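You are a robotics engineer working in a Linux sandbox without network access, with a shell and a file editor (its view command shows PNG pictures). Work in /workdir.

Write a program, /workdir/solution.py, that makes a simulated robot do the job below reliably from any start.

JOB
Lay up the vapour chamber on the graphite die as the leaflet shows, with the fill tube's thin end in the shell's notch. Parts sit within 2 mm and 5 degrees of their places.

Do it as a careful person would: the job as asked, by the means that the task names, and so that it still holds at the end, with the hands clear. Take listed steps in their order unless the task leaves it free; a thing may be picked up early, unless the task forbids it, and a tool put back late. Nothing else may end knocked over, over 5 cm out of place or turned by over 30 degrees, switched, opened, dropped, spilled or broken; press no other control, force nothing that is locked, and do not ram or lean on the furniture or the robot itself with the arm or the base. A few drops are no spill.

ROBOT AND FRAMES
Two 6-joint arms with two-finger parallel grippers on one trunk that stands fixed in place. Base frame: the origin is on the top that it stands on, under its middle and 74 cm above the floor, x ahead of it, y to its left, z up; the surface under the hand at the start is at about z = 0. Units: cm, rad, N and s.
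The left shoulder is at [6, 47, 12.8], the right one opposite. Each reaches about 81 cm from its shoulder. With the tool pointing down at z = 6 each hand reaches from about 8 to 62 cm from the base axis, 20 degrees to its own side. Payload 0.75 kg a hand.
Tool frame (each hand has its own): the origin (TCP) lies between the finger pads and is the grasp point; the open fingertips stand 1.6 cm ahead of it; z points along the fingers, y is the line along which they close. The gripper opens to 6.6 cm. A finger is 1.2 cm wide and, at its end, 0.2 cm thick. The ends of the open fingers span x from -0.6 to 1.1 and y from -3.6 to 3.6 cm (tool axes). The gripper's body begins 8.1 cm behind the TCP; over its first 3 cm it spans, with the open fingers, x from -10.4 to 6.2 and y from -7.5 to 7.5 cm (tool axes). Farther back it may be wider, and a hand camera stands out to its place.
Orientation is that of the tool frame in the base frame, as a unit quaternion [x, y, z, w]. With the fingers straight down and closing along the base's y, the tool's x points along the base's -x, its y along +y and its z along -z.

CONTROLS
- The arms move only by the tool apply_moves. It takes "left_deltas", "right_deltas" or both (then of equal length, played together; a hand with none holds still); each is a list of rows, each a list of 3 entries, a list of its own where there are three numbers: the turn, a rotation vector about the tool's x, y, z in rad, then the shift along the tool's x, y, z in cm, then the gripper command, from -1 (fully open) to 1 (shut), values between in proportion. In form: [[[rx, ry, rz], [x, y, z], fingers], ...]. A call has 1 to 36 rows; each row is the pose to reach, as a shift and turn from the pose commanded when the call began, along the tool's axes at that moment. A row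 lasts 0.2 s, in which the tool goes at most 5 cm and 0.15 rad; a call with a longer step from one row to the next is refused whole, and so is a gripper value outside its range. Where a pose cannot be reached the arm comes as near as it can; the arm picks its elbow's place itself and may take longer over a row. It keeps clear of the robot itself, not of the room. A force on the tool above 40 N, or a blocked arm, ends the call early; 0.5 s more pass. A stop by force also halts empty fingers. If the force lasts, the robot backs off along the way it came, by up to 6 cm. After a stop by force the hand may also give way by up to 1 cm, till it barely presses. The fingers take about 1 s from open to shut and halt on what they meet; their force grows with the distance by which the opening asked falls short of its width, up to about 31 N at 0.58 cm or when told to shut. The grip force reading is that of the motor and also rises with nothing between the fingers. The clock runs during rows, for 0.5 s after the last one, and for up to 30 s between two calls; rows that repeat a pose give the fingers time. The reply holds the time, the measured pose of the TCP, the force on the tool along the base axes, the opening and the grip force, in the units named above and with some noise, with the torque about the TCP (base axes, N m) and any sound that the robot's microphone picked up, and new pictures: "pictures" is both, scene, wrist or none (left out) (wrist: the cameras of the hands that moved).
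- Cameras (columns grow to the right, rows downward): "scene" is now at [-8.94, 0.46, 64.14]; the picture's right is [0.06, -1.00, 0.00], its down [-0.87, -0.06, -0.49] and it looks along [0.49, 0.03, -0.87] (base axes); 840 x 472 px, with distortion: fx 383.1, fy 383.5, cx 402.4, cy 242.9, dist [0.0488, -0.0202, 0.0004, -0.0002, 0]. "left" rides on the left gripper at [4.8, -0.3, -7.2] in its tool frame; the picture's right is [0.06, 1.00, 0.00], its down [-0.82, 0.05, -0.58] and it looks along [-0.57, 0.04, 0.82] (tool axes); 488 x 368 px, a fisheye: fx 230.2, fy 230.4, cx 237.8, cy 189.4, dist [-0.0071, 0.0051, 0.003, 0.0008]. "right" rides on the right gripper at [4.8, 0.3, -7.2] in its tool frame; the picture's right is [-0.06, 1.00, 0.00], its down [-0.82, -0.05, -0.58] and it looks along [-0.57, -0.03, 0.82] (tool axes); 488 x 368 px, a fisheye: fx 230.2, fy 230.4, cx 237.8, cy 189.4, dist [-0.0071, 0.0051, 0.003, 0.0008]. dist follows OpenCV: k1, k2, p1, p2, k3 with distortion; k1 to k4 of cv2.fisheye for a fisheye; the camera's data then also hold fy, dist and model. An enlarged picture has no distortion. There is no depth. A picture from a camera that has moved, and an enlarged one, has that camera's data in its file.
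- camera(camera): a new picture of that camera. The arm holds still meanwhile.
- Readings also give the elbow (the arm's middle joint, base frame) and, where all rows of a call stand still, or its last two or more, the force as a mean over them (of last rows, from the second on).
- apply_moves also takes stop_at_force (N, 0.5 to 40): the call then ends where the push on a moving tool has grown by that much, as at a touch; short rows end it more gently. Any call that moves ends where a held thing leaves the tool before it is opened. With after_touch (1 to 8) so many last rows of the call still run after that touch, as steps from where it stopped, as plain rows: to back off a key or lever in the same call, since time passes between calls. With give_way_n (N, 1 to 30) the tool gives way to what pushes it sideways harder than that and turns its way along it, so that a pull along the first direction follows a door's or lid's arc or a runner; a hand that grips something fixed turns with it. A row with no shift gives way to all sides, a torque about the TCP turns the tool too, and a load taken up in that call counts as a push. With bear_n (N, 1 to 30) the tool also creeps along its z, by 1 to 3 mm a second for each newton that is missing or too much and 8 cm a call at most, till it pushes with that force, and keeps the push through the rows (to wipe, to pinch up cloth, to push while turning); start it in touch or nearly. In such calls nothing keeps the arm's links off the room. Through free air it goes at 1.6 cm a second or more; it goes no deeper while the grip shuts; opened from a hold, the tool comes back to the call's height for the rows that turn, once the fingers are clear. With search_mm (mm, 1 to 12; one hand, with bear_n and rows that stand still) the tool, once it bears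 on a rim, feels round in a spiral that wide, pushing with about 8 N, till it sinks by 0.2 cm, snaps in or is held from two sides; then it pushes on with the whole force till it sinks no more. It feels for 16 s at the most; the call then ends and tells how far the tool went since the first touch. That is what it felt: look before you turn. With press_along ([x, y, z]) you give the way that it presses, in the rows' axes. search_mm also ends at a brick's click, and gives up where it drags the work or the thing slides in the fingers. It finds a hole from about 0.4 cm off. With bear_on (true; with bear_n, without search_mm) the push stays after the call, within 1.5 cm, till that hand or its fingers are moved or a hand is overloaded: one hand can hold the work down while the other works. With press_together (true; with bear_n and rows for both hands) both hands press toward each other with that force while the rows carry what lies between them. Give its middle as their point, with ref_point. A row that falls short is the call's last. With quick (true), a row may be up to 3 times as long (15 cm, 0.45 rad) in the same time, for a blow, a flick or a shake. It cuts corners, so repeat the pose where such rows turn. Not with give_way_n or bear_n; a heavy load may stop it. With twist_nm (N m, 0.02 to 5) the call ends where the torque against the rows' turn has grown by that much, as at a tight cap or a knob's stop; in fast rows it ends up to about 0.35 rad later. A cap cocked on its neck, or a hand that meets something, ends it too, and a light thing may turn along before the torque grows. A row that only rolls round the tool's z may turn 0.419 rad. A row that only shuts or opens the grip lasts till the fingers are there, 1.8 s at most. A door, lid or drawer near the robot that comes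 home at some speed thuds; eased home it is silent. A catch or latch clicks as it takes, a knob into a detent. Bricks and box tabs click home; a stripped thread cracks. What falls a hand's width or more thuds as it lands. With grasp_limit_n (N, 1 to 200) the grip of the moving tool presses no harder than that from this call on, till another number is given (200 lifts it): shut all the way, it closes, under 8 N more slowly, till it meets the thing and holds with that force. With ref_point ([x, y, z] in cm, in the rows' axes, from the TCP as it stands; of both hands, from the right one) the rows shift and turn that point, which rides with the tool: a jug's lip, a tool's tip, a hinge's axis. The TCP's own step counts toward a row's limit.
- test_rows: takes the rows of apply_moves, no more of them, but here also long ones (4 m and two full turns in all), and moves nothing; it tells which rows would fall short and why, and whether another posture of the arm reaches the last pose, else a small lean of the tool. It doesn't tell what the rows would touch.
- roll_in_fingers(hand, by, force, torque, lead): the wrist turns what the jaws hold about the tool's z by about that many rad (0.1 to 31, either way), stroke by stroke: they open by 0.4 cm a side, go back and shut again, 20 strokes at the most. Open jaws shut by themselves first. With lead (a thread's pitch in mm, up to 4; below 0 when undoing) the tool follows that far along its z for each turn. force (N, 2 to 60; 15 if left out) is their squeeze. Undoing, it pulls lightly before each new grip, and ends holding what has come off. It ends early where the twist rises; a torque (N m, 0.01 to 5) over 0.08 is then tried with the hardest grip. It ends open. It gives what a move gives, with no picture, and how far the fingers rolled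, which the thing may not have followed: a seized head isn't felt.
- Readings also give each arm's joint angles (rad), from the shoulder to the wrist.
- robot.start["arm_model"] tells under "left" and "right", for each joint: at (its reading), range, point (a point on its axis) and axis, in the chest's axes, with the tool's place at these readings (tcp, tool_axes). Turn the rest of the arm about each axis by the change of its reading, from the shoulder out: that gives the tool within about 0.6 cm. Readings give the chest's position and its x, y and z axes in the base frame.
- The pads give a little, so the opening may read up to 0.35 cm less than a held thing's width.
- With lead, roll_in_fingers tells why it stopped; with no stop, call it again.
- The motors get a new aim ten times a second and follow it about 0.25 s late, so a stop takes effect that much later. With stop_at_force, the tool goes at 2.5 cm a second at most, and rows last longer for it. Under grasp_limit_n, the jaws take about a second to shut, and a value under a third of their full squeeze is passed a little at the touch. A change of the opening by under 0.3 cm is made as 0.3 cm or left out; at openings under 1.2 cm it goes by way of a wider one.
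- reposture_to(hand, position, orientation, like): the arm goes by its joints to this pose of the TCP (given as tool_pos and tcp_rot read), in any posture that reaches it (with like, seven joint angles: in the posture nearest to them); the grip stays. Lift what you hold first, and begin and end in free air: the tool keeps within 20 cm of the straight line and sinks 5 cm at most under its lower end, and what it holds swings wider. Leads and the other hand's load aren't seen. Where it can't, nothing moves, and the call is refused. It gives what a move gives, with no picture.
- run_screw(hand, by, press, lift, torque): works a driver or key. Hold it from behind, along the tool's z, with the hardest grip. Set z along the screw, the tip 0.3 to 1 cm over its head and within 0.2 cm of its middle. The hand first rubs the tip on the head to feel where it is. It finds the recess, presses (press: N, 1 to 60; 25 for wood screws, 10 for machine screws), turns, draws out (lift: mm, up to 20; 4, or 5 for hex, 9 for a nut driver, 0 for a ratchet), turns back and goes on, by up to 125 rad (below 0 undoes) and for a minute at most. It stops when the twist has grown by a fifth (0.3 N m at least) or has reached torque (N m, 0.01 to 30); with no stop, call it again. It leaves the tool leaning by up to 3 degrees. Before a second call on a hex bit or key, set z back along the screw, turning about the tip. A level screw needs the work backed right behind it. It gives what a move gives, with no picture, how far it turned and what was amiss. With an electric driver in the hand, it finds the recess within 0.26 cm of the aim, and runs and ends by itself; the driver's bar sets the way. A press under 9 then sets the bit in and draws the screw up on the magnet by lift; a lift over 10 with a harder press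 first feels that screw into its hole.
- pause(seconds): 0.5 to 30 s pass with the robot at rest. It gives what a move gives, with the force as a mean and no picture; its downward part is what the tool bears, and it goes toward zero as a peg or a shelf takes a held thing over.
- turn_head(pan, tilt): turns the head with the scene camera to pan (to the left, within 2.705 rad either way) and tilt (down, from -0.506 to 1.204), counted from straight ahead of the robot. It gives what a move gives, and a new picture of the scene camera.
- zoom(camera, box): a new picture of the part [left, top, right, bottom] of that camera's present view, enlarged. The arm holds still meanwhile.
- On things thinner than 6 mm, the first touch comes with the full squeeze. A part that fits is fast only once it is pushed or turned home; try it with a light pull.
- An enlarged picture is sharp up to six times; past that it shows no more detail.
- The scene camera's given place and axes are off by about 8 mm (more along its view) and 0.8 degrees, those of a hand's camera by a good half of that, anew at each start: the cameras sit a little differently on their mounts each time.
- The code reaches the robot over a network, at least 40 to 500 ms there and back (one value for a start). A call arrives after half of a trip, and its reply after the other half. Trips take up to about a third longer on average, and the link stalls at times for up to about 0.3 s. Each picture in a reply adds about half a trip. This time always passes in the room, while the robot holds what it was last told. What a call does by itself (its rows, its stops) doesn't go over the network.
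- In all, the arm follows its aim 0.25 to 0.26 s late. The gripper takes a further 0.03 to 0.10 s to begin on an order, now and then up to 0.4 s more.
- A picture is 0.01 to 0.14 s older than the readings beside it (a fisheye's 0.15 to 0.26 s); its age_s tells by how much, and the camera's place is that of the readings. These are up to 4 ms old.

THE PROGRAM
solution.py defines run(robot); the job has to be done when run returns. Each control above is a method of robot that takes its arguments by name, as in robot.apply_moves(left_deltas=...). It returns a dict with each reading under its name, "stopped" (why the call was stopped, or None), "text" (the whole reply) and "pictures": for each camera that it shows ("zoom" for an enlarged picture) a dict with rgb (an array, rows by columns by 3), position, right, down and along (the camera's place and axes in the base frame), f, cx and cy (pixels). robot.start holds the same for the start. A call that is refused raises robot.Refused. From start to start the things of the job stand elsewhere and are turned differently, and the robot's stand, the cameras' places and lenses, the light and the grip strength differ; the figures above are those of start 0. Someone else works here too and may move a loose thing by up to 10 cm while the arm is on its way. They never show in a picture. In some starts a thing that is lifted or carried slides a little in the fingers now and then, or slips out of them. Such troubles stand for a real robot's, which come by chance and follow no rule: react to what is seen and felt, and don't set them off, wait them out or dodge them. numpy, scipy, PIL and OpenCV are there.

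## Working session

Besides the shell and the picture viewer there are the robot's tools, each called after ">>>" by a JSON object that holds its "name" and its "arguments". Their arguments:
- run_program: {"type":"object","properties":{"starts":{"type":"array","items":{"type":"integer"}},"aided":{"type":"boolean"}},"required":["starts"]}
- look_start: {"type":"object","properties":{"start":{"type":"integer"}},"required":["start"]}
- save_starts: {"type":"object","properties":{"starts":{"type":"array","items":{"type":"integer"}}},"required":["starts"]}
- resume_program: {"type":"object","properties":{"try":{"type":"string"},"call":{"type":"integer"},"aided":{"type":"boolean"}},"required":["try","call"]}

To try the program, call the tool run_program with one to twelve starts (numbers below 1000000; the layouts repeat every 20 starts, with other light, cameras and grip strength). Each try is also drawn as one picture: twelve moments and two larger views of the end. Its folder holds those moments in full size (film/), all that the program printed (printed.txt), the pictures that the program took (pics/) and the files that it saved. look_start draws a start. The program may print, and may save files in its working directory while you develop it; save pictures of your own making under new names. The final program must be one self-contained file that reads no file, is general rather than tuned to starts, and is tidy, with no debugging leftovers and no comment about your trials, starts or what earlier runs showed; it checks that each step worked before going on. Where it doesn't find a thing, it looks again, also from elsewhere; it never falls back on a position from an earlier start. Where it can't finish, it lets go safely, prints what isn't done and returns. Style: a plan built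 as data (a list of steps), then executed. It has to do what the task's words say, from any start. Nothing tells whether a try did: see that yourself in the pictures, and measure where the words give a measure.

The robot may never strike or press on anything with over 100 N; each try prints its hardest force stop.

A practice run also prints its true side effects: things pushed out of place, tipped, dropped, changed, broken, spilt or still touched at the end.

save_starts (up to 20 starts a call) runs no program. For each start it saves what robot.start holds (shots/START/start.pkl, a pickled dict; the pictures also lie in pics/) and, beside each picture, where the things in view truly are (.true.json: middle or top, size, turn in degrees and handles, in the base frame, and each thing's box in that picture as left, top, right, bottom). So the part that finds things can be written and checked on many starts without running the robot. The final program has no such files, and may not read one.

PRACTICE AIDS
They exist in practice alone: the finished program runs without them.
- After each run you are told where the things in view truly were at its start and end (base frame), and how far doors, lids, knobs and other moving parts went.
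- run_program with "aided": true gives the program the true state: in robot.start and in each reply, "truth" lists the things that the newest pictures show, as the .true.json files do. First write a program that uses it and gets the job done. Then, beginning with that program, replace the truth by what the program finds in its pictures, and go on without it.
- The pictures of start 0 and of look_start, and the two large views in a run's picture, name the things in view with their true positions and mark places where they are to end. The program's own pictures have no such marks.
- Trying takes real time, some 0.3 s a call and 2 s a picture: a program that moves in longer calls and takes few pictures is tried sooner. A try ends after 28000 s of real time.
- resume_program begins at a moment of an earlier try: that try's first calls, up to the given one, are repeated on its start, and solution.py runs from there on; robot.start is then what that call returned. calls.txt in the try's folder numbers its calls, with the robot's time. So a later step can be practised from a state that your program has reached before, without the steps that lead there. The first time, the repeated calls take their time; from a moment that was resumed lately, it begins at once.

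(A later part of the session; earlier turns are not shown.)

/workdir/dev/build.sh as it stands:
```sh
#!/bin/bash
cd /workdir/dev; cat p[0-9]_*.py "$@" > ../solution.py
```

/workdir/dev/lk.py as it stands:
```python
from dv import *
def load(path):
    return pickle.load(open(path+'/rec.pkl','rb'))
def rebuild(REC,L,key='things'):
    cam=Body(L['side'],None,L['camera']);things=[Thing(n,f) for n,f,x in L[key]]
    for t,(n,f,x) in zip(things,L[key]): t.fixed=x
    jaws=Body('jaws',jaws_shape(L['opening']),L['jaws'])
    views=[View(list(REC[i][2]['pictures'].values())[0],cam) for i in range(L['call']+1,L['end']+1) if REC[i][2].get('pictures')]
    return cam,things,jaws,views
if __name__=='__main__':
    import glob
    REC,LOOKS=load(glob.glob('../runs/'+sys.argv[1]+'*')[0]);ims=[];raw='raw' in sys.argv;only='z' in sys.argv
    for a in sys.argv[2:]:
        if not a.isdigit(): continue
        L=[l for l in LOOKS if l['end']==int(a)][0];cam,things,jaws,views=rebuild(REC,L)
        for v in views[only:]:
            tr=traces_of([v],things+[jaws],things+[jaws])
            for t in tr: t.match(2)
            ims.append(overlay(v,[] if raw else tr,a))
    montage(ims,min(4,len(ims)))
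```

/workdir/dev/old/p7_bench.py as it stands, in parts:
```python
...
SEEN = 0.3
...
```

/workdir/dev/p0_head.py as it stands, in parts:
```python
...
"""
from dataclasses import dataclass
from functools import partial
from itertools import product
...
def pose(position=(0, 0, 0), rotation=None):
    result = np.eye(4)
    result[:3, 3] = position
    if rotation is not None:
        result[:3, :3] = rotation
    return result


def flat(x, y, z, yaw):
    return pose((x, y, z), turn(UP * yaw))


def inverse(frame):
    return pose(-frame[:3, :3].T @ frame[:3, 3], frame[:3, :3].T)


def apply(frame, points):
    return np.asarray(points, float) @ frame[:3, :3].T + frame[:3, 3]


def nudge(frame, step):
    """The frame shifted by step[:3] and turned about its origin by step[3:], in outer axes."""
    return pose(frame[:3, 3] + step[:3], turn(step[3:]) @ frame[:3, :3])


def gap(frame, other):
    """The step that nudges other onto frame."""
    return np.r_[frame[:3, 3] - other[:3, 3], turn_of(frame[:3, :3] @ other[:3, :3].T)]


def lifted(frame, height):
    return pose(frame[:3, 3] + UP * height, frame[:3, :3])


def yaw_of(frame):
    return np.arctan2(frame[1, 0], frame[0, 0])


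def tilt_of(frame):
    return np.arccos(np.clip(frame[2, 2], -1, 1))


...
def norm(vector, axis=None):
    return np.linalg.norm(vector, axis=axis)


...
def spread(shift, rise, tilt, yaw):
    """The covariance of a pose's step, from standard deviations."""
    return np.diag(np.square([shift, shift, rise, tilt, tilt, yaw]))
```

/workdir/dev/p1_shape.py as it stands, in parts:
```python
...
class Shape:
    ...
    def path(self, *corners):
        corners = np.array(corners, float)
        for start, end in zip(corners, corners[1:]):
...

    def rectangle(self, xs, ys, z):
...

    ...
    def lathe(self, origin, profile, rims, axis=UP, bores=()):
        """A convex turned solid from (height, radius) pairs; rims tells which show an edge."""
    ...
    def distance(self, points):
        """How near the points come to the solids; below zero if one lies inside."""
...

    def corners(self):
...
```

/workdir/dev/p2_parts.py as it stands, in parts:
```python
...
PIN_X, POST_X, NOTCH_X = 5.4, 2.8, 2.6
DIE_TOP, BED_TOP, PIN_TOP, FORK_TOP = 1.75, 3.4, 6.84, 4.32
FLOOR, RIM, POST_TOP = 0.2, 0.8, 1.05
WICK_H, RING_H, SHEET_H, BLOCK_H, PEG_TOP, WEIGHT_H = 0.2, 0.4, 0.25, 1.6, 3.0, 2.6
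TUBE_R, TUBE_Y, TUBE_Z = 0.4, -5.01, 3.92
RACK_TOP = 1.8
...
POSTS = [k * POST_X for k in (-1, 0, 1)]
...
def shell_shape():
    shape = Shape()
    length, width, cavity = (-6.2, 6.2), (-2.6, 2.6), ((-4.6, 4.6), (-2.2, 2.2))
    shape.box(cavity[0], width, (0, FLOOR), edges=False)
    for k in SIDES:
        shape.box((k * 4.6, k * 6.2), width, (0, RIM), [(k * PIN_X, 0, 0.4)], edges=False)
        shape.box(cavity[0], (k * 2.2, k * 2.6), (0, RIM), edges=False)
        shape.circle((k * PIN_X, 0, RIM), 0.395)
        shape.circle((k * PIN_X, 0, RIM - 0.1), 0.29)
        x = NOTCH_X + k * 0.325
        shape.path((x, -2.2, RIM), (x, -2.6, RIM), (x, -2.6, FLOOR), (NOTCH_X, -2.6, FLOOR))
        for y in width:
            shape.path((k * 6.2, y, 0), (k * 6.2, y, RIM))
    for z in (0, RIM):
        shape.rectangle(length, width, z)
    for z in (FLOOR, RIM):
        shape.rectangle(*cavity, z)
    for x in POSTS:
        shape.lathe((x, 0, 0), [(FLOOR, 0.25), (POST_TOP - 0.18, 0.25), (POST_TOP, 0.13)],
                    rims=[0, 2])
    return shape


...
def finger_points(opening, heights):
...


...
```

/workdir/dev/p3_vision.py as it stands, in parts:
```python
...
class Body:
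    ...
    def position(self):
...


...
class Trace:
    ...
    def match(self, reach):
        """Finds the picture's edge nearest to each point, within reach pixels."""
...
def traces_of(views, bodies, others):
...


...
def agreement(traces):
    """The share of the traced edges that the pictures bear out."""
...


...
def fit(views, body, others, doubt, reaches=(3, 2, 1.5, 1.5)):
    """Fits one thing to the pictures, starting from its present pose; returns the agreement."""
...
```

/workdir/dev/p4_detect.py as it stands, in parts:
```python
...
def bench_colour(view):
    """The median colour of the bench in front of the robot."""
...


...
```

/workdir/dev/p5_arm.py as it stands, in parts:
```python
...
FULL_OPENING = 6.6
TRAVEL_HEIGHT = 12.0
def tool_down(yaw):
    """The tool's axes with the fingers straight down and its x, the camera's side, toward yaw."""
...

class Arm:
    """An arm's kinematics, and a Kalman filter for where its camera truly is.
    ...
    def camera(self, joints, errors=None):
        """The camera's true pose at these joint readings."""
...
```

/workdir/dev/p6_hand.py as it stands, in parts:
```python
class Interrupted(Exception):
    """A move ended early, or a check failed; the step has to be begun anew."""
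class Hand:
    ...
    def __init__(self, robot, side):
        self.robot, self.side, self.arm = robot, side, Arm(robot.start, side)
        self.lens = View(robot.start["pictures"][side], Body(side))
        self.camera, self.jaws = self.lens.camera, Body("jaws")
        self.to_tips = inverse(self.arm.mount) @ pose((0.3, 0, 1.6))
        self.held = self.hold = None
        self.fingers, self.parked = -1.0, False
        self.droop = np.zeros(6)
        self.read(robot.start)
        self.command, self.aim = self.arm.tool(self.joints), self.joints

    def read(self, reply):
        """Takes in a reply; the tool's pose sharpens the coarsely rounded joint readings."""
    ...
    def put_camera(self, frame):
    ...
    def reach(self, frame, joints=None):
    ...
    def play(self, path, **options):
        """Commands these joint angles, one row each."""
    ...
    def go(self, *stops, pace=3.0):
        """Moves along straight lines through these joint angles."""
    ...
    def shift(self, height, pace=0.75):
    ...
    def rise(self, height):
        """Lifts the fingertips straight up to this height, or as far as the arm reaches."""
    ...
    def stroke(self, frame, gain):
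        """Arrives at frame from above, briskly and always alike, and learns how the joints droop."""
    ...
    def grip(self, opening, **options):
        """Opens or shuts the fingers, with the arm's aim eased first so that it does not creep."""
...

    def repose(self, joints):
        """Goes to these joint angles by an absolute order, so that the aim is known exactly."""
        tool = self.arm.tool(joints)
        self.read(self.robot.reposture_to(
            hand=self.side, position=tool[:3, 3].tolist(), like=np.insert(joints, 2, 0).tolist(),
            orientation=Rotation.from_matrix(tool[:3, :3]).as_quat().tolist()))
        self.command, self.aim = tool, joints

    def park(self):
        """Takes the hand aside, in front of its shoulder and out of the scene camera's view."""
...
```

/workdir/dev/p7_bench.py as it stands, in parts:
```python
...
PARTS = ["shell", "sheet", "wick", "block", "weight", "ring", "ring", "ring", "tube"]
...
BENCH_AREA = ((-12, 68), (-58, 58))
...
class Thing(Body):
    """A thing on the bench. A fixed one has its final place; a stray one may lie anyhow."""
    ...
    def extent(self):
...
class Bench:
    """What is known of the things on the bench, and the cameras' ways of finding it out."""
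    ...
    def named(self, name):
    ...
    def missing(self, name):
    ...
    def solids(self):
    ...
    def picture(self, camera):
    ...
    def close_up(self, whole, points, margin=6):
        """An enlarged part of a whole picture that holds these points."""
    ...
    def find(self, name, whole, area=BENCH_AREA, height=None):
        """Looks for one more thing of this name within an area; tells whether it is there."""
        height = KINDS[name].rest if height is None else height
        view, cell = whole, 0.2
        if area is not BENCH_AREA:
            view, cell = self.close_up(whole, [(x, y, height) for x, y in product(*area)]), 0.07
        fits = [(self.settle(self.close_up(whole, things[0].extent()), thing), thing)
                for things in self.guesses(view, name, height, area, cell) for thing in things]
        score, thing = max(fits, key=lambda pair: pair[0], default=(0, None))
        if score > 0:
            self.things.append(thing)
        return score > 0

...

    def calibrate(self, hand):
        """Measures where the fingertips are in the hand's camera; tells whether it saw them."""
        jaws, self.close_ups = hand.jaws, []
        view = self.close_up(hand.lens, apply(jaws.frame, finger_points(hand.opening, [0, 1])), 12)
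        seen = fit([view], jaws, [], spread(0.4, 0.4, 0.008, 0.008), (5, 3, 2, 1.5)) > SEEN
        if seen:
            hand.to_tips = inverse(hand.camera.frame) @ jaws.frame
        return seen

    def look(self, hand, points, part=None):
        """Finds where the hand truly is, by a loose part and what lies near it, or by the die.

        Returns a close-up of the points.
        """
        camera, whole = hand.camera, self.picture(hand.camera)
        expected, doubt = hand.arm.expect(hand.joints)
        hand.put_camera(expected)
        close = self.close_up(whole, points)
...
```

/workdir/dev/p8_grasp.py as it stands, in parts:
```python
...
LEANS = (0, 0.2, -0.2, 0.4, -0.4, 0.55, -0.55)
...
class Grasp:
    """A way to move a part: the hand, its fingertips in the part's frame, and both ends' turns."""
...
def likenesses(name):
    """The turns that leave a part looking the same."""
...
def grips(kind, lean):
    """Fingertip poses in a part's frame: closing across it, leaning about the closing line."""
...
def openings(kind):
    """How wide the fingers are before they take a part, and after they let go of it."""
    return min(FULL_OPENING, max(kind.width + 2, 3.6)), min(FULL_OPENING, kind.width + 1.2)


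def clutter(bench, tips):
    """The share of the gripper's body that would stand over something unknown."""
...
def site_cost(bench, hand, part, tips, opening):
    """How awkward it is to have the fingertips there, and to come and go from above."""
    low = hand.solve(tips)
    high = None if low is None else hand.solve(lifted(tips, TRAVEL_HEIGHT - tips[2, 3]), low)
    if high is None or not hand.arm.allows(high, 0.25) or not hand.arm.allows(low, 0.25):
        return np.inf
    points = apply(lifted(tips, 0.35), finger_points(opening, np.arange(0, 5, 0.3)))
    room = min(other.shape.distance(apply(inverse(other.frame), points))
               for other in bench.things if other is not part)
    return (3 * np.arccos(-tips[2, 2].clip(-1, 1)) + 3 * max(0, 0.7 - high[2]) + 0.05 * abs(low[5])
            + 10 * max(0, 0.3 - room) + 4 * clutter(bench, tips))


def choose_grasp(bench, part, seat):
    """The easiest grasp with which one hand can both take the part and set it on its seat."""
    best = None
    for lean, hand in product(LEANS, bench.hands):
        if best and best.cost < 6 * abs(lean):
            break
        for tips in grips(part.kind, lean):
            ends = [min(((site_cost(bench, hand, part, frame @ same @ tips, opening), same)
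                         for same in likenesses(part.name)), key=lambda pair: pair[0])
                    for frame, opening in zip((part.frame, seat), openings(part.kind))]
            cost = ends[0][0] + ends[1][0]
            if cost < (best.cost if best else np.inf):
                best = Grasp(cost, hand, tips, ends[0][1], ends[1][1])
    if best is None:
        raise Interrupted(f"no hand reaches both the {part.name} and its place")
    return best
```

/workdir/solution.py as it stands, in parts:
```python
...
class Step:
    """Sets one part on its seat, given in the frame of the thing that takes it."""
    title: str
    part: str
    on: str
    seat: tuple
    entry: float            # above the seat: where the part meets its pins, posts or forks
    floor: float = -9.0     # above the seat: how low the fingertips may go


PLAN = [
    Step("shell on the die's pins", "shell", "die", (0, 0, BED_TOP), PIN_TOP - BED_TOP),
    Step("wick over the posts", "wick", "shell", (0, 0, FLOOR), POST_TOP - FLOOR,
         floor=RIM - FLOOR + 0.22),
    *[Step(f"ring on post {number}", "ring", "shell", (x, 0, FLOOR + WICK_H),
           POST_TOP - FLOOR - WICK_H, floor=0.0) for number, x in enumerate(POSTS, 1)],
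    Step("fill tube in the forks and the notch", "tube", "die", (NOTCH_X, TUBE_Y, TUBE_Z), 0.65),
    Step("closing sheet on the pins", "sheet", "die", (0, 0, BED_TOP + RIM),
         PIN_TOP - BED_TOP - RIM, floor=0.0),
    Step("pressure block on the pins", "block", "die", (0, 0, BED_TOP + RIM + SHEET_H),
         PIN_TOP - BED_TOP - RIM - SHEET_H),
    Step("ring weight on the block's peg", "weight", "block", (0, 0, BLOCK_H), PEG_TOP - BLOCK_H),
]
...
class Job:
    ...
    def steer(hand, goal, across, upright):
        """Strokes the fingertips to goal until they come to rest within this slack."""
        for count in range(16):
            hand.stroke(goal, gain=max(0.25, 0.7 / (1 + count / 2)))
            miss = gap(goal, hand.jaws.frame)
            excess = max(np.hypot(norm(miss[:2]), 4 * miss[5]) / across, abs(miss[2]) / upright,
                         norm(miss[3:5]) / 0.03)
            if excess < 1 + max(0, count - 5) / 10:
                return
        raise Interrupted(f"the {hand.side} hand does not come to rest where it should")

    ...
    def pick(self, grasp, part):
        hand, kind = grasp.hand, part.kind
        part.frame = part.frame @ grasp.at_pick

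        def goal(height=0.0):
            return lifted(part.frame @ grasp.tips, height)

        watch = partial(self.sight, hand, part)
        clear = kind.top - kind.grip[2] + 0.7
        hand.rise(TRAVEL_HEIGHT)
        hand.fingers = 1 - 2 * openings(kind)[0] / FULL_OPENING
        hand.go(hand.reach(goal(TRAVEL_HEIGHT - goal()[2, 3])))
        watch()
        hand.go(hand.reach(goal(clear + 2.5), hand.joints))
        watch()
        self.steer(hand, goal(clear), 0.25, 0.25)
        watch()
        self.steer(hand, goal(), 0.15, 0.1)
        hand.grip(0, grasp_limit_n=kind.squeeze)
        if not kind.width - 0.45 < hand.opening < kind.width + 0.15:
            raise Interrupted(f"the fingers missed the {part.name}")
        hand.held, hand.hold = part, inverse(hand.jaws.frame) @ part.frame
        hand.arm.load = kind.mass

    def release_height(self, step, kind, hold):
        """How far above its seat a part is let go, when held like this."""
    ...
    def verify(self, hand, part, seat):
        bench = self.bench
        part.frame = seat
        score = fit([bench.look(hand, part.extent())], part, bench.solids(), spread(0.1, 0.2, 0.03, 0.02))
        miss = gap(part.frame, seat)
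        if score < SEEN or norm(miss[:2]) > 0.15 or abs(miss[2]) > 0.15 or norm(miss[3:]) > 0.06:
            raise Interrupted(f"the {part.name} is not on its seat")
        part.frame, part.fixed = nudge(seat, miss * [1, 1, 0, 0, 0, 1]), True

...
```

```bash
cd /workdir/dev; export OMP_NUM_THREADS=1 OPENBLAS_NUM_THREADS=1; python - <<'E'
s=open('p0_head.py').read()
s=s.replace("from dataclasses import dataclass\n","from contextlib import suppress\nfrom dataclasses import dataclass\n")
open('p0_head.py','w').write(s)

s=open('p2_parts.py').read()
old=s[s.index("        x = NOTCH_X + k * 0.325"):s.index("    for x in POSTS:\n        shape.lathe((x, 0, 0), [(FLOOR")]
new='''        x = NOTCH_X + k * 0.325
        for end, y in ((6.2, 2.6), (4.6, 2.2)):
            shape.path((NOTCH_X, -y, FLOOR), (x, -y, FLOOR), (x, -y, RIM), (k * end, -y, RIM),
                       (k * end, y, RIM), (0, y, RIM))
        shape.path((x, -2.2, RIM), (x, -2.6, RIM))
        for y in width:
            shape.path((k * 6.2, y, 0), (k * 6.2, y, RIM))
    shape.rectangle(length, width, 0)
    shape.rectangle(*cavity, FLOOR)
'''
s=s.replace(old,new)
open('p2_parts.py','w').write(s)

s=open('p7_bench.py').read()
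s=s.replace('''        view, cell = whole, 0.2
        if area is not BENCH_AREA:
            view, cell = self.close_up(whole, [(x, y, height) for x, y in product(*area)]), 0.07
''','''        view, cell = whole, np.clip(np.ptp(area, axis=1).max() / 250, 0.06, 0.2)
        if area is not BENCH_AREA:
            view = self.close_up(whole, [(x, y, height) for x, y in product(*area)])
''')
open('p7_bench.py','w').write(s)

s=open('p6_hand.py').read()
s=s.replace("self.fingers, self.parked = -1.0, False","self.fingers, self.parked, self.calibrated = -1.0, False, False")
s=s.replace('''    def repose(self, joints):''','''    def has(self, kind):
        """Whether the fingers stand as far apart as such a part is wide."""
        return kind.width - 0.45 < self.opening < kind.width + 0.15

    def repose(self, joints):''')
open('p6_hand.py','w').write(s)

s=open('p7_bench.py').read()
old=s[s.index("    def calibrate("):s.index("    def look(")]
new='''    def calibrate(self, hand):
        """Measures where the fingertips are in the hand's camera, unless that is known."""
        if not hand.calibrated:
            jaws, self.close_ups = hand.jaws, []
            tips = apply(jaws.frame, finger_points(hand.opening, [0, 1]))
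            hand.calibrated = SEEN < fit([self.close_up(hand.lens, tips, 12)], jaws, [],
                                         spread(0.4, 0.4, 0.008, 0.008), (5, 3, 2, 1.5))
            if hand.calibrated:
                hand.to_tips = inverse(hand.camera.frame) @ jaws.frame
            hand.put_camera(hand.camera.frame)

'''
s=s.replace(old,new)
open('p7_bench.py','w').write(s)

s=open('p8_grasp.py').read()
s=s.replace("return min(FULL_OPENING, max(kind.width + 2, 3.6)), min(FULL_OPENING, kind.width + 1.2)","return min(FULL_OPENING, kind.width + 1.5), min(FULL_OPENING, kind.width + 1.0)")
old=s[s.index("def choose_grasp"):]
new='''def release_height(step, kind, tips):
    """How far above its seat a part is let go, when the fingertips hold it there."""
    return max(0.0, step.floor - apply(tips, finger_points(kind.width, [0]))[:, 2].min())


def choose_grasp(bench, step, part, seat):
    """The easiest grasp with which one hand can both take the part and set it on its seat."""
    best = None
    for lean, hand in product(LEANS, bench.hands):
        if best and best.cost < 6 * abs(lean):
            break
        for tips in grips(part.kind, lean):
            sites = part.frame, lifted(seat, release_height(step, part.kind, tips))
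            ends = [min(((site_cost(bench, hand, part, frame @ same @ tips, opening), same)
                         for same in likenesses(part.name)), key=lambda pair: pair[0])
                    for frame, opening in zip(sites, openings(part.kind))]
            cost = ends[0][0] + ends[1][0]
            if cost < (best.cost if best else np.inf):
                best = Grasp(cost, hand, tips, ends[0][1], ends[1][1])
    if best is None:
        raise Interrupted(f"no hand reaches both the {part.name} and its place")
    return best
'''
s=s.replace(old,new)
s=s.replace('''    room = min(other.shape.distance(apply(inverse(other.frame), points))
               for other in bench.things if other is not part)''','''    room = min([1] + [other.shape.distance(apply(inverse(other.frame), points))
                      for other in bench.things if other is not part])''')
open('p8_grasp.py','w').write(s)
E
cat > p9_job.py <<'E'


# ---------------------------------------------------------------- the job

@dataclass
class Step:
    """Sets one part on its seat, given in the frame of the thing that takes it."""
    title: str
    part: str
    on: str
    seat: tuple
    entry: float            # above the seat: where the part meets its pins, posts or forks
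    floor: float = -9.0     # above the seat: how low the fingertips may go


PLAN = [
    Step("shell on the die's pins", "shell", "die", (0, 0, BED_TOP), PIN_TOP - BED_TOP),
    Step("wick over the posts", "wick", "shell", (0, 0, FLOOR), POST_TOP - FLOOR,
         floor=RIM - FLOOR + 0.25),
    *[Step(f"ring on post {number}", "ring", "shell", (x, 0, FLOOR + WICK_H),
           POST_TOP - FLOOR - WICK_H, floor=0.1) for number, x in enumerate(POSTS, 1)],
    Step("fill tube in the forks and the notch", "tube", "die", (NOTCH_X, TUBE_Y, TUBE_Z), 0.7),
    Step("closing sheet on the pins", "sheet", "die", (0, 0, BED_TOP + RIM),
         PIN_TOP - BED_TOP - RIM, floor=0.15),
    Step("pressure block on the pins", "block", "die", (0, 0, BED_TOP + RIM + SHEET_H),
         PIN_TOP - BED_TOP - RIM - SHEET_H),
    Step("ring weight on the block's peg", "weight", "block", (0, 0, BLOCK_H), PEG_TOP - BLOCK_H),
]
ATTEMPTS = 6
LOOKOUTS = list(product((12, 32), (-33, -11, 11, 33)))


class Job:
    """Carries out the steps of the plan, and begins a step anew when it goes wrong."""

    def __init__(self, robot):
        self.bench = Bench(robot)
        self.troubles = (Interrupted, robot.Refused)
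        self.grasp = self.taken_at = None
        self.lost_at = []

    def clear_hands(self, but=None):
        for hand in self.bench.hands:
            if hand is not but:
                hand.park()

    def survey(self):
        self.clear_hands()
        for hand in self.bench.hands:
            self.bench.calibrate(hand)
        self.bench.survey()

    def scan(self, name, x, y):
        """Looks for a thing from above this spot, with the camera of a hand."""
        bench = self.bench
        choices = [(hand, pose((x, y, TRAVEL_HEIGHT), tool_down(yaw)))
                   for hand in bench.hands for yaw in np.arange(4) * np.pi / 2]
        costs = [site_cost(bench, hand, None, tips, FULL_OPENING) + 20 * clutter(bench, tips)
                 for hand, tips in choices]
        if min(costs) > 3:
            return
        hand, tips = choices[int(np.argmin(costs))]
        self.clear_hands(but=hand)
        hand.rise(TRAVEL_HEIGHT)
        hand.fingers = -1.0
        hand.go(hand.reach(tips))
        with suppress(Interrupted):
            bench.look(hand, [(x, y, 0)])
        whole, area = bench.picture(hand.camera), np.array([[x], [y]]) + [-11, 11]
        for height in (BED_TOP + RIM, RACK_TOP, 0.0) if name in PARTS else (0.0,):
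            if bench.find(name, whole, area, height):
                return

    def locate(self, name):
        """A thing of this name that is still to be used; a stray one comes first."""
        bench = self.bench
        searches = [self.survey] + [partial(self.scan, name, *spot)
                                    for spot in self.lost_at[-1:] + LOOKOUTS]
        for search_once in searches:
            if bench.missing(name):
                search_once()
        found = [thing for thing in bench.named(name) if name == "die" or not thing.fixed]
        if not found:
            raise Interrupted(f"the {name} is nowhere to be seen")
        return max(found, key=lambda thing: thing.stray)

    def lose(self, part):
        self.bench.things.remove(part)
        self.lost_at.append(part.position[:2])

    @staticmethod
    def steer(hand, goal, across, upright):
        """Strokes the fingertips to goal until they come to rest within this slack."""
        for count in range(16):
            hand.stroke(goal, gain=max(0.25, 0.7 / (1 + count / 2)))
            miss = gap(goal, hand.jaws.frame)
            excess = max(np.hypot(norm(miss[:2]), 4 * miss[5]) / across, abs(miss[2]) / upright,
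                         norm(miss[3:5]) / 0.03)
            if excess < 1 + max(0, count - 4) / 8:
                return
        raise Interrupted(f"the {hand.side} hand does not come to rest where it should")

    def sight(self, hand, part):
        """Looks at a part that is about to be taken, and at which way round it lies."""
        bench = self.bench
        view = bench.look(hand, part.extent(), part)
        if part.kind.period > np.pi:
            twin = Thing(part.name, part.frame @ flat(0, 0, 0, np.pi))
            others = [thing for thing in bench.solids() if thing is not part]
            if evidence([view], twin, others) > evidence([view], part, others) + 0.01:
                part.frame = twin.frame
                raise Interrupted(f"the {part.name} lies the other way round")

    def approach(self, part):
        """Brings the open fingers over the part, looking on the way."""
        grasp, hand, kind = self.grasp, self.grasp.hand, part.kind
        part.frame = part.frame @ grasp.at_pick
        self.clear_hands(but=hand)
        hand.rise(TRAVEL_HEIGHT)
        hand.fingers = 1 - 2 * openings(kind)[0] / FULL_OPENING
        for height in (TRAVEL_HEIGHT, part.extent()[:, 2].max() + 3):
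            goal = part.frame @ grasp.tips
            hand.go(hand.reach(lifted(goal, min(height, TRAVEL_HEIGHT) - goal[2, 3])))
            self.bench.calibrate(hand)
            self.sight(hand, part)

    def pick(self, part):
        grasp, hand, kind = self.grasp, self.grasp.hand, part.kind
        self.steer(hand, lifted(part.frame @ grasp.tips, kind.top - kind.grip[2] + 0.7), 0.25, 0.25)
        self.sight(hand, part)
        self.steer(hand, part.frame @ grasp.tips, 0.15, 0.15 if part.stray else 0.1)
        self.taken_at = hand.jaws.frame
        hand.grip(0, grasp_limit_n=kind.squeeze)
        if not hand.has(kind):
            raise Interrupted(f"the fingers missed the {part.name}")
        hand.held, hand.hold = part, inverse(hand.jaws.frame) @ part.frame
        hand.arm.load = kind.mass

    def place(self, step, seat):
        """Carries the held part over its seat and lowers it, looking after each move."""
        bench, hand = self.bench, self.grasp.hand
        part, kind = hand.held, hand.held.kind
        lever = max(kind.size) / 2 if kind.period else 0

        def goal(height):
            return lifted(seat, height) @ inverse(hand.hold)

        def watch():
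            bench.look(hand, np.vstack([part.extent(), apply(seat, part.shape.corners())]))
            return gap(part.frame, seat)

        top = max(thing.extent()[:, 2].max() for thing in bench.things if thing is not part)
        carry = top + 2.5 - seat[2, 3]
        hand.rise(goal(carry)[2, 3])
        hand.go(hand.reach(goal(carry)))
        watch()
        hand.go(hand.reach(goal(step.entry + 1.8), hand.joints))
        self.steer(hand, goal(step.entry + 1.1), 0.2, 0.25)
        lined_up = False
        for _ in range(18):
            miss = watch()
            release = release_height(step, kind, inverse(hand.hold))
            hover, threaded = max(step.entry + 0.25, release), miss[2] < step.entry - 0.2
            aside = max(np.hypot(norm(miss[:2]), lever * miss[5]), 2 * norm(miss[3:5]))
            if not lined_up or aside > (0.25 if threaded else 0.11):
                if miss[2] < step.entry:
                    hand.shift(hover + 0.3 - miss[2])
                self.steer(hand, goal(hover), 0.07, 0.12)
                lined_up = True
            elif miss[2] - release > 0.18:
                hand.shift(-min(miss[2] - release + 0.05, 1.3 if threaded else 0.9), pace=0.6)
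            else:
                return
        raise Interrupted(f"the {part.name} does not go down onto its seat")

    @staticmethod
    def let_go(hand):
        width, hand.held, hand.arm.load = hand.opening, None, 0.0
        hand.grip(min(FULL_OPENING, width + 1.1))
        hand.rise(hand.jaws.position[2] + 2.5)

    def is_seated(self, part, seat):
        """Looks whether the part lies on its seat; if so, it counts as fixed from now on."""
        bench, hand, before = self.bench, self.grasp.hand, part.frame
        if hand.opening < 5:
            hand.grip(FULL_OPENING)
        part.frame = seat
        view = bench.look(hand, part.extent())
        fit([view], part, bench.solids(), spread(0.1, 0.2, 0.03, 0.02))
        miss = gap(part.frame, seat)
        tilt = norm(miss[3:5]) * max(part.kind.size) / 2
        part.fixed = (evidence([view], part, bench.solids()) > 0 and norm(miss[:2]) < 0.19
                      and abs(miss[2]) < 0.25 and tilt < 0.2)
        part.frame = nudge(seat, miss * [1, 1, 0, 0, 0, 1]) if part.fixed else before
        return part.fixed

    def attempt(self, step):
        bench = self.bench
        self.locate("die")
        seat = bench.named(step.on)[0].frame @ pose(step.seat)
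        if not (self.grasp and self.grasp.hand.held):
            part = self.locate(step.part)
            bench.touched = True
            self.grasp = choose_grasp(bench, step, part, seat)
            self.approach(part)
            if norm(part.position - seat[:3, 3]) < 0.5 and self.is_seated(part, seat):
                return
            self.pick(part)
        part, seat = self.grasp.hand.held, seat @ self.grasp.at_seat
        self.place(step, seat)
        part.stray = True
        self.let_go(self.grasp.hand)
        if not self.is_seated(part, seat):
            self.lose(part)
            raise Interrupted(f"the {part.name} is not on its seat")

    def put_back(self, hand):
        """Sets the held part down where it was taken."""
        part = hand.held
        try:
            hand.rise(TRAVEL_HEIGHT)
            for height in (TRAVEL_HEIGHT - self.taken_at[2, 3], 1.5):
                hand.go(hand.reach(lifted(self.taken_at, height)))
            self.steer(hand, lifted(self.taken_at, 0.15), 0.15, 0.3)
        finally:
            self.lose(part)
            self.let_go(hand)

    def recover(self, keep_hold):
        """Frees the hands after a trouble and, unless one still has its part, surveys anew."""
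        for hand in (hand for hand in self.bench.hands if not hand.parked):
            hand.arm.doubt = Arm.UNTRIED
            hand.play([hand.aim] * 4)
            if hand.held and not hand.has(hand.held.kind):
                self.lose(hand.held)
                hand.held, hand.arm.load = None, 0.0
            if not hand.held and hand.fingers == 1:
                self.let_go(hand)
            hand.rise(TRAVEL_HEIGHT)
            hand.repose(hand.joints)
            if hand.held and not keep_hold:
                self.put_back(hand)
        if not any(hand.held for hand in self.bench.hands):
            self.survey()

    def do(self, step):
        """Tells whether the step got done."""
        for count in range(1, ATTEMPTS + 1):
            try:
                self.attempt(step)
                return True
            except self.troubles as trouble:
                print(f"{step.title}: {trouble}")
            for _ in range(3):
                with suppress(*self.troubles):
                    self.recover(keep_hold=count % 3 > 0)
                    break
        return False


def run(robot):
    job = Job(robot)
    left = list(PLAN)
    while left and job.do(left[0]):
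        left.pop(0)
    with suppress(*job.troubles):
        job.clear_hands()
    print("Not done: " + "; ".join(step.title for step in left) if left else "The lay-up is done.")
E
cat > dbg.py <<'E'


import pickle,time,traceback
np.set_printoptions(precision=2,suppress=True,linewidth=190)
REC=[];CLOCK=[0];NCALL=[0];LOOKS=[];SURVEYS=[]
class Tap:
    def __init__(s,r): s._r=r;s.start=r.start;s.Refused=r.Refused;REC.append(('start',{},r.start))
    def __getattr__(s,n):
        f=getattr(s._r,n)
        def g(**k):
            try: o=f(**k)
            except s.Refused as e: say('REFUSED',n,e);raise
            REC.append((n,k,o));NCALL[0]+=1
            if 'clock' in o: CLOCK[0]=o['clock']
            if o.get('stopped'): say('STOPPED',o['stopped'])
            ex=[l for l in o.get('text','').split('\n') if l.strip() and not l.startswith(('left_','right_','clock','chest','head')) and n not in('zoom','camera')]
            if ex: say('TEXT',n,ex)
            return o
        return g
def say(*a): print('[%d %.0f]'%(NCALL[0],CLOCK[0]),*a,flush=True)
def md(g): return '%s mm %s deg'%((g[:3]*10).round(1),np.degrees(g[3:]).round(1))
def wrapm(cls,name,static=False):
    def deco(w):
        f=getattr(cls,name);g=lambda *a,**k:w(f,*a,**k);setattr(cls,name,staticmethod(g) if static else g)
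    return deco
def snap(b): return [(t.name,t.frame.copy(),t.fixed) for t in b.things]
@wrapm(Bench,'calibrate')
def _(f,b,h):
    t=h.to_tips;c=h.calibrated;f(b,h)
    if not c: say('calib',h.side,h.calibrated,'cam from tips',inverse(h.to_tips)[:3,3],md(gap(h.to_tips,t)))
@wrapm(Bench,'survey')
def _(f,b,*a,**k):
    n0=NCALL[0];before=snap(b);r=f(b,*a,**k);SURVEYS.append(dict(call=n0,end=NCALL[0],before=before,things=snap(b),eye=b.eye.frame))
    for t in b.things: say('  thing',t.name,t.position,round(np.degrees(yaw_of(t.frame)),1),'tilt %.0f'%np.degrees(tilt_of(t.frame)),'STRAY'*t.stray,'fixed'*t.fixed)
    return r
@wrapm(Bench,'settle')
def _(f,b,v,t):
    s=f(b,v,t);say('   fit',t.name,t.position,'yaw %.0f tilt %.0f'%(np.degrees(yaw_of(t.frame)),np.degrees(tilt_of(t.frame))),round(s,3));return s
@wrapm(Bench,'look')
def _(f,b,h,*a,**k):
    e=h.tips(h.joints);hold=h.hold;t0=time.time();n0=NCALL[0];before=snap(b);V=None
    try:
        V=f(b,h,*a,**k);return V
    finally:
        txt=''
        if V:
            for t in b.things:
                tr=traces_of([V],[t],b.solids()) if norm(t.position-h.jaws.position)<22 else []
                for x in tr: x.match(2)
                if tr and len(tr[0].points)>25: txt+=' %s:%.2f'%(t.name[:4],agreement(tr))
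        LOOKS.append(dict(call=n0,end=NCALL[0],side=h.side,before=before,things=snap(b),camera=h.camera.frame,expected=e@inverse(h.to_tips),jaws=h.jaws.frame,opening=h.opening,held=b.things.index(h.held) if h.held in b.things else None,joints=h.joints))
        say('look',h.side[0],h.jaws.position,'innov',md(gap(h.jaws.frame,e)),txt,('hold '+str(h.hold[:3,3])+' d '+md(gap(h.hold,hold))+(' MISS '+md(gap(h.held.frame,SEAT[0])) if SEAT else '')) if h.held else '','%.1fs'%(time.time()-t0))
SEAT=[]
@wrapm(Hand,'stroke')
def _(f,h,frame,*a,**k):
    f(h,frame,*a,**k);say('   stroke',md(gap(h.jaws.frame,frame)))
@wrapm(Hand,'shift')
def _(f,h,d,*a,**k):
    j=h.jaws.frame;f(h,d,*a,**k);say('   shift %.2f'%d,md(gap(h.jaws.frame,j)),'F',REC[-1][2][h.side+'_wrist_force'])
@wrapm(Hand,'grip')
def _(f,h,o,**k):
    j=h.jaws.frame;f(h,o,**k);say('   grip %.1f'%o,'->',h.opening,REC[-1][2][h.side+'_gripper_force'],md(gap(h.jaws.frame,j)))
@wrapm(Job,'approach')
def _(f,j,p):
    g=j.grasp;say('PICK',p.name,g.hand.side,'cost %.2f'%g.cost,'tool z in part',g.tips[:3,2],'at',p.position,'STRAY'*p.stray);return f(j,p)
@wrapm(Job,'place')
def _(f,j,s,seat):
    SEAT[:]=[seat];say('PLACE',s.title,seat[:3,3]);return f(j,s,seat)
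@wrapm(Job,'scan')
def _(f,j,*a):
    say('SCAN',*a);return f(j,*a)
@wrapm(Job,'recover')
def _(f,j,**k):
    say('RECOVER',k)
    try: return f(j,**k)
    except Exception as e: say('recover failed',repr(e));raise
@wrapm(Job,'let_go',True)
def _(f,h):
    say('LET GO',h.held and h.held.position);return f(h)
_ev=evidence;EV=[]
def evidence(v,b,o):
    e=_ev(v,b,o);EV.append((e,b.frame));return e
@wrapm(Job,'sight')
def _(f,j,h,p):
    n=len(EV);f(j,h,p)
    if len(EV)>n: say('      way round: twin %.3f own %.3f'%(EV[-2][0],EV[-1][0]))
@wrapm(Job,'is_seated')
def _(f,j,p,seat):
    r=f(j,p,seat);say('VERIFY',p.name,r,'evidence %.2f'%EV[-1][0],md(gap(EV[-1][1],seat)));return r
_run=run
def run(robot):
    t0=time.time()
    try: _run(Tap(robot))
    except Exception: print(traceback.format_exc())
    finally:
        say('real %.0f s'%(time.time()-t0));pickle.dump((REC,LOOKS,SURVEYS),open('rec.pkl','wb'))
E
sed -i "s/    return pickle.load(open(path+'\/rec.pkl','rb'))/    return pickle.load(open(path+'\/rec.pkl','rb'))[:2]/" lk.py
cat > t2.py <<'E'
from dv import *
L=pickle.load(open('lay.pkl','rb'))
class R: pass
for s in range(int(sys.argv[1]),int(sys.argv[2])):
    r=R();r.start=pickle.load(open(f'../shots/{s}/start.pkl','rb'));b=Bench(r);b.eye.frame=L[s]['eye'];b.colour=bench_colour(b.overview)
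    b.things=[Thing('die',L[s]['die'])]+[Thing(n,f) for n,f in L[s]['things']];o=[];t0=time.time()
    for st in PLAN:
        n=st.part;p=[t for t in b.named(n) if not t.fixed][0];seat=b.named(st.on)[0].frame@pose(st.seat)
        try:
            g=choose_grasp(b,st,p,seat);A=p.frame@g.at_pick@g.tips;B=seat@g.at_seat@g.tips
            o.append('%s %s %.1f %d/%d'%(n[:4],g.hand.side[0],g.cost,np.degrees(np.arccos(-A[2,2].clip(-1,1))),np.degrees(np.arccos(-B[2,2].clip(-1,1)))))
        except Interrupted as e: o.append(n+' NONE')
        p.frame=seat;p.fixed=True
    print(s,' | '.join(o),'%.0fs'%(time.time()-t0),flush=True)
E
(python t2.py 0 10 > /tmp/a.txt &) ; python t2.py 10 20 > /tmp/b.txt; sleep 8; cat /tmp/a.txt /tmp/b.txt
```

```text
0 shel l 0.0 0/0 | wick l 0.0 0/0 | ring r 1.2 11/11 | ring r 0.2 0/0 | ring r 0.0 0/0 | tube r 0.1 0/0 | shee l 0.1 0/0 | bloc r 0.4 0/0 | weig r 0.3 0/0 4s
1 shel l 0.0 0/0 | wick l 0.0 0/0 | ring l 0.0 0/0 | ring l 1.2 11/11 | ring r 1.2 11/11 | tube r 0.1 0/0 | shee l 0.1 0/0 | bloc r 1.6 11/11 | weig r 1.5 11/11 8s
2 shel l 0.0 0/0 | wick l 0.0 0/0 | ring r 0.2 0/0 | ring r 0.0 0/0 | ring r 0.0 0/0 | tube r 0.1 0/0 | shee l 0.1 0/0 | bloc r 0.1 0/0 | weig r 0.4 0/0 3s
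3 shel l 0.0 0/0 | wick l 0.1 0/0 | ring l 0.0 0/0 | ring l 1.2 11/11 | ring r 1.4 11/11 | tube r 0.9 0/14 | shee l 0.1 0/0 | bloc r 2.4 22/22 | weig l 0.2 0/0 7s
4 shel l 1.3 11/11 | wick l 1.3 11/11 | ring l 0.4 0/0 | ring r 1.2 11/11 | ring r 0.4 0/0 | tube r 0.1 0/0 | shee l 1.6 11/11 | bloc r 1.3 11/11 | weig r 1.4 11/11 8s
5 shel l 0.0 0/0 | wick l 0.0 0/0 | ring r 0.2 0/0 | ring r 0.0 0/0 | ring r 0.0 0/0 | tube r 0.1 0/0 | shee l 0.1 0/0 | bloc r 0.1 0/0 | weig r 0.2 0/0 3s
6 shel l 0.0 0/0 | wick l 0.0 0/0 | ring r 0.0 0/0 | ring r 0.0 0/0 | ring r 0.0 0/0 | tube r 0.1 0/0 | shee l 0.0 0/0 | bloc r 0.1 0/0 | weig r 0.1 0/0 3s
7 shel l 0.7 0/0 | wick l 0.6 0/0 | ring r 0.0 0/0 | ring r 0.0 0/0 | ring r 0.2 0/0 | tube r 0.1 0/0 | shee l 0.3 0/0 | bloc r 0.1 0/0 | weig r 0.5 0/0 3s
8 shel l 0.0 0/0 | wick l 0.1 0/0 | ring r 0.2 0/0 | ring r 0.0 0/0 | ring r 0.0 0/0 | tube r 0.3 0/0 | shee l 0.1 0/0 | bloc r 0.1 0/0 | weig r 0.0 0/0 3s
10 shel l 0.1 0/0 | wick l 0.1 0/0 | ring r 0.2 0/0 | ring r 0.0 0/0 | ring r 0.0 0/0 | tube r 0.1 0/0 | shee l 0.1 0/0 | bloc r 0.0 0/0 | weig r 0.1 0/0 3s
11 shel l 0.0 0/0 | wick l 0.0 0/0 | ring r 0.0 0/0 | ring r 0.0 0/0 | ring r 0.0 0/0 | tube r 0.1 0/0 | shee l 0.1 0/0 | bloc r 0.1 0/0 | weig r 0.6 0/0 3s
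12 shel l 0.4 0/0 | wick l 0.3 0/0 | ring r 0.0 0/0 | ring r 0.0 0/0 | ring r 0.0 0/0 | tube r 0.3 0/0 | shee l 0.3 0/0 | bloc r 0.2 0/0 | weig r 0.2 0/0 3s
13 shel l 0.1 0/0 | wick l 0.1 0/0 | ring r 0.2 0/0 | ring r 0.0 0/0 | ring r 0.0 0/0 | tube r 0.1 0/0 | shee l 0.1 0/0 | bloc r 0.1 0/0 | weig r 0.3 0/0 3s
14 shel l 0.1 0/0 | wick l 0.1 0/0 | ring r 0.2 0/0 | ring r 0.0 0/0 | ring r 0.0 0/0 | tube r 0.1 0/0 | shee l 0.1 0/0 | bloc r 0.2 0/0 | weig l 0.1 0/0 3s
15 shel l 0.0 0/0 | wick l 0.0 0/0 | ring r 0.2 0/0 | ring r 0.0 0/0 | ring r 0.0 0/0 | tube r 0.1 0/0 | shee l 0.0 0/0 | bloc r 0.1 0/0 | weig r 0.3 0/0 3s
16 shel l 1.3 11/11 | wick l 1.3 11/11 | ring r 2.3 11/11 | ring r 1.4 11/11 | ring r 0.5 0/0 | tube r 0.2 0/0 | shee l 1.3 11/11 | bloc r 1.3 11/11 | weig l 1.3 11/11 10s
17 shel l 2.5 22/22 | wick l 2.5 22/22 | ring r 0.0 0/0 | ring r 0.0 0/0 | ring r 0.0 0/0 | tube r 0.1 0/0 | shee l 2.5 22/22 | bloc r 0.0 0/0 | weig r 0.0 0/0 5s
18 shel l 0.4 0/0 | wick l 0.2 0/0 | ring r 0.0 0/0 | ring r 0.0 0/0 | ring r 0.0 0/0 | tube r 0.2 0/0 | shee l 0.3 0/0 | bloc r 0.1 0/0 | weig l 0.6 0/0 3s
19 shel l 1.6 11/11 | wick l 1.6 11/11 | ring r 0.0 0/0 | ring r 0.0 0/0 | ring r 0.0 0/0 | tube r 0.1 0/0 | shee l 1.6 11/11 | bloc r 0.1 0/0 | weig l 1.7 11/11 6s
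```

```bash
cd /workdir/dev; tail -1 /tmp/a.txt; sed -i 's/        hand.rise(hand.jaws.position\[2\] + 2.5)/        hand.rise(max(hand.jaws.position[2] + 2.5, PIN_TOP + 1))/' p9_job.py; ./build.sh dbg.py; python -c "import ast;ast.parse(open('../solution.py').read())"
```

```text
9 shel l 0.0 0/0 | wick l 0.1 0/0 | ring l 0.0 0/0 | ring l 0.0 0/0 | ring l 1.3 11/11 | tube l 0.1 0/0 | shee l 0.1 0/0 | bloc r 3.8 31/31 | weig r 3.4 31/31 9s
```

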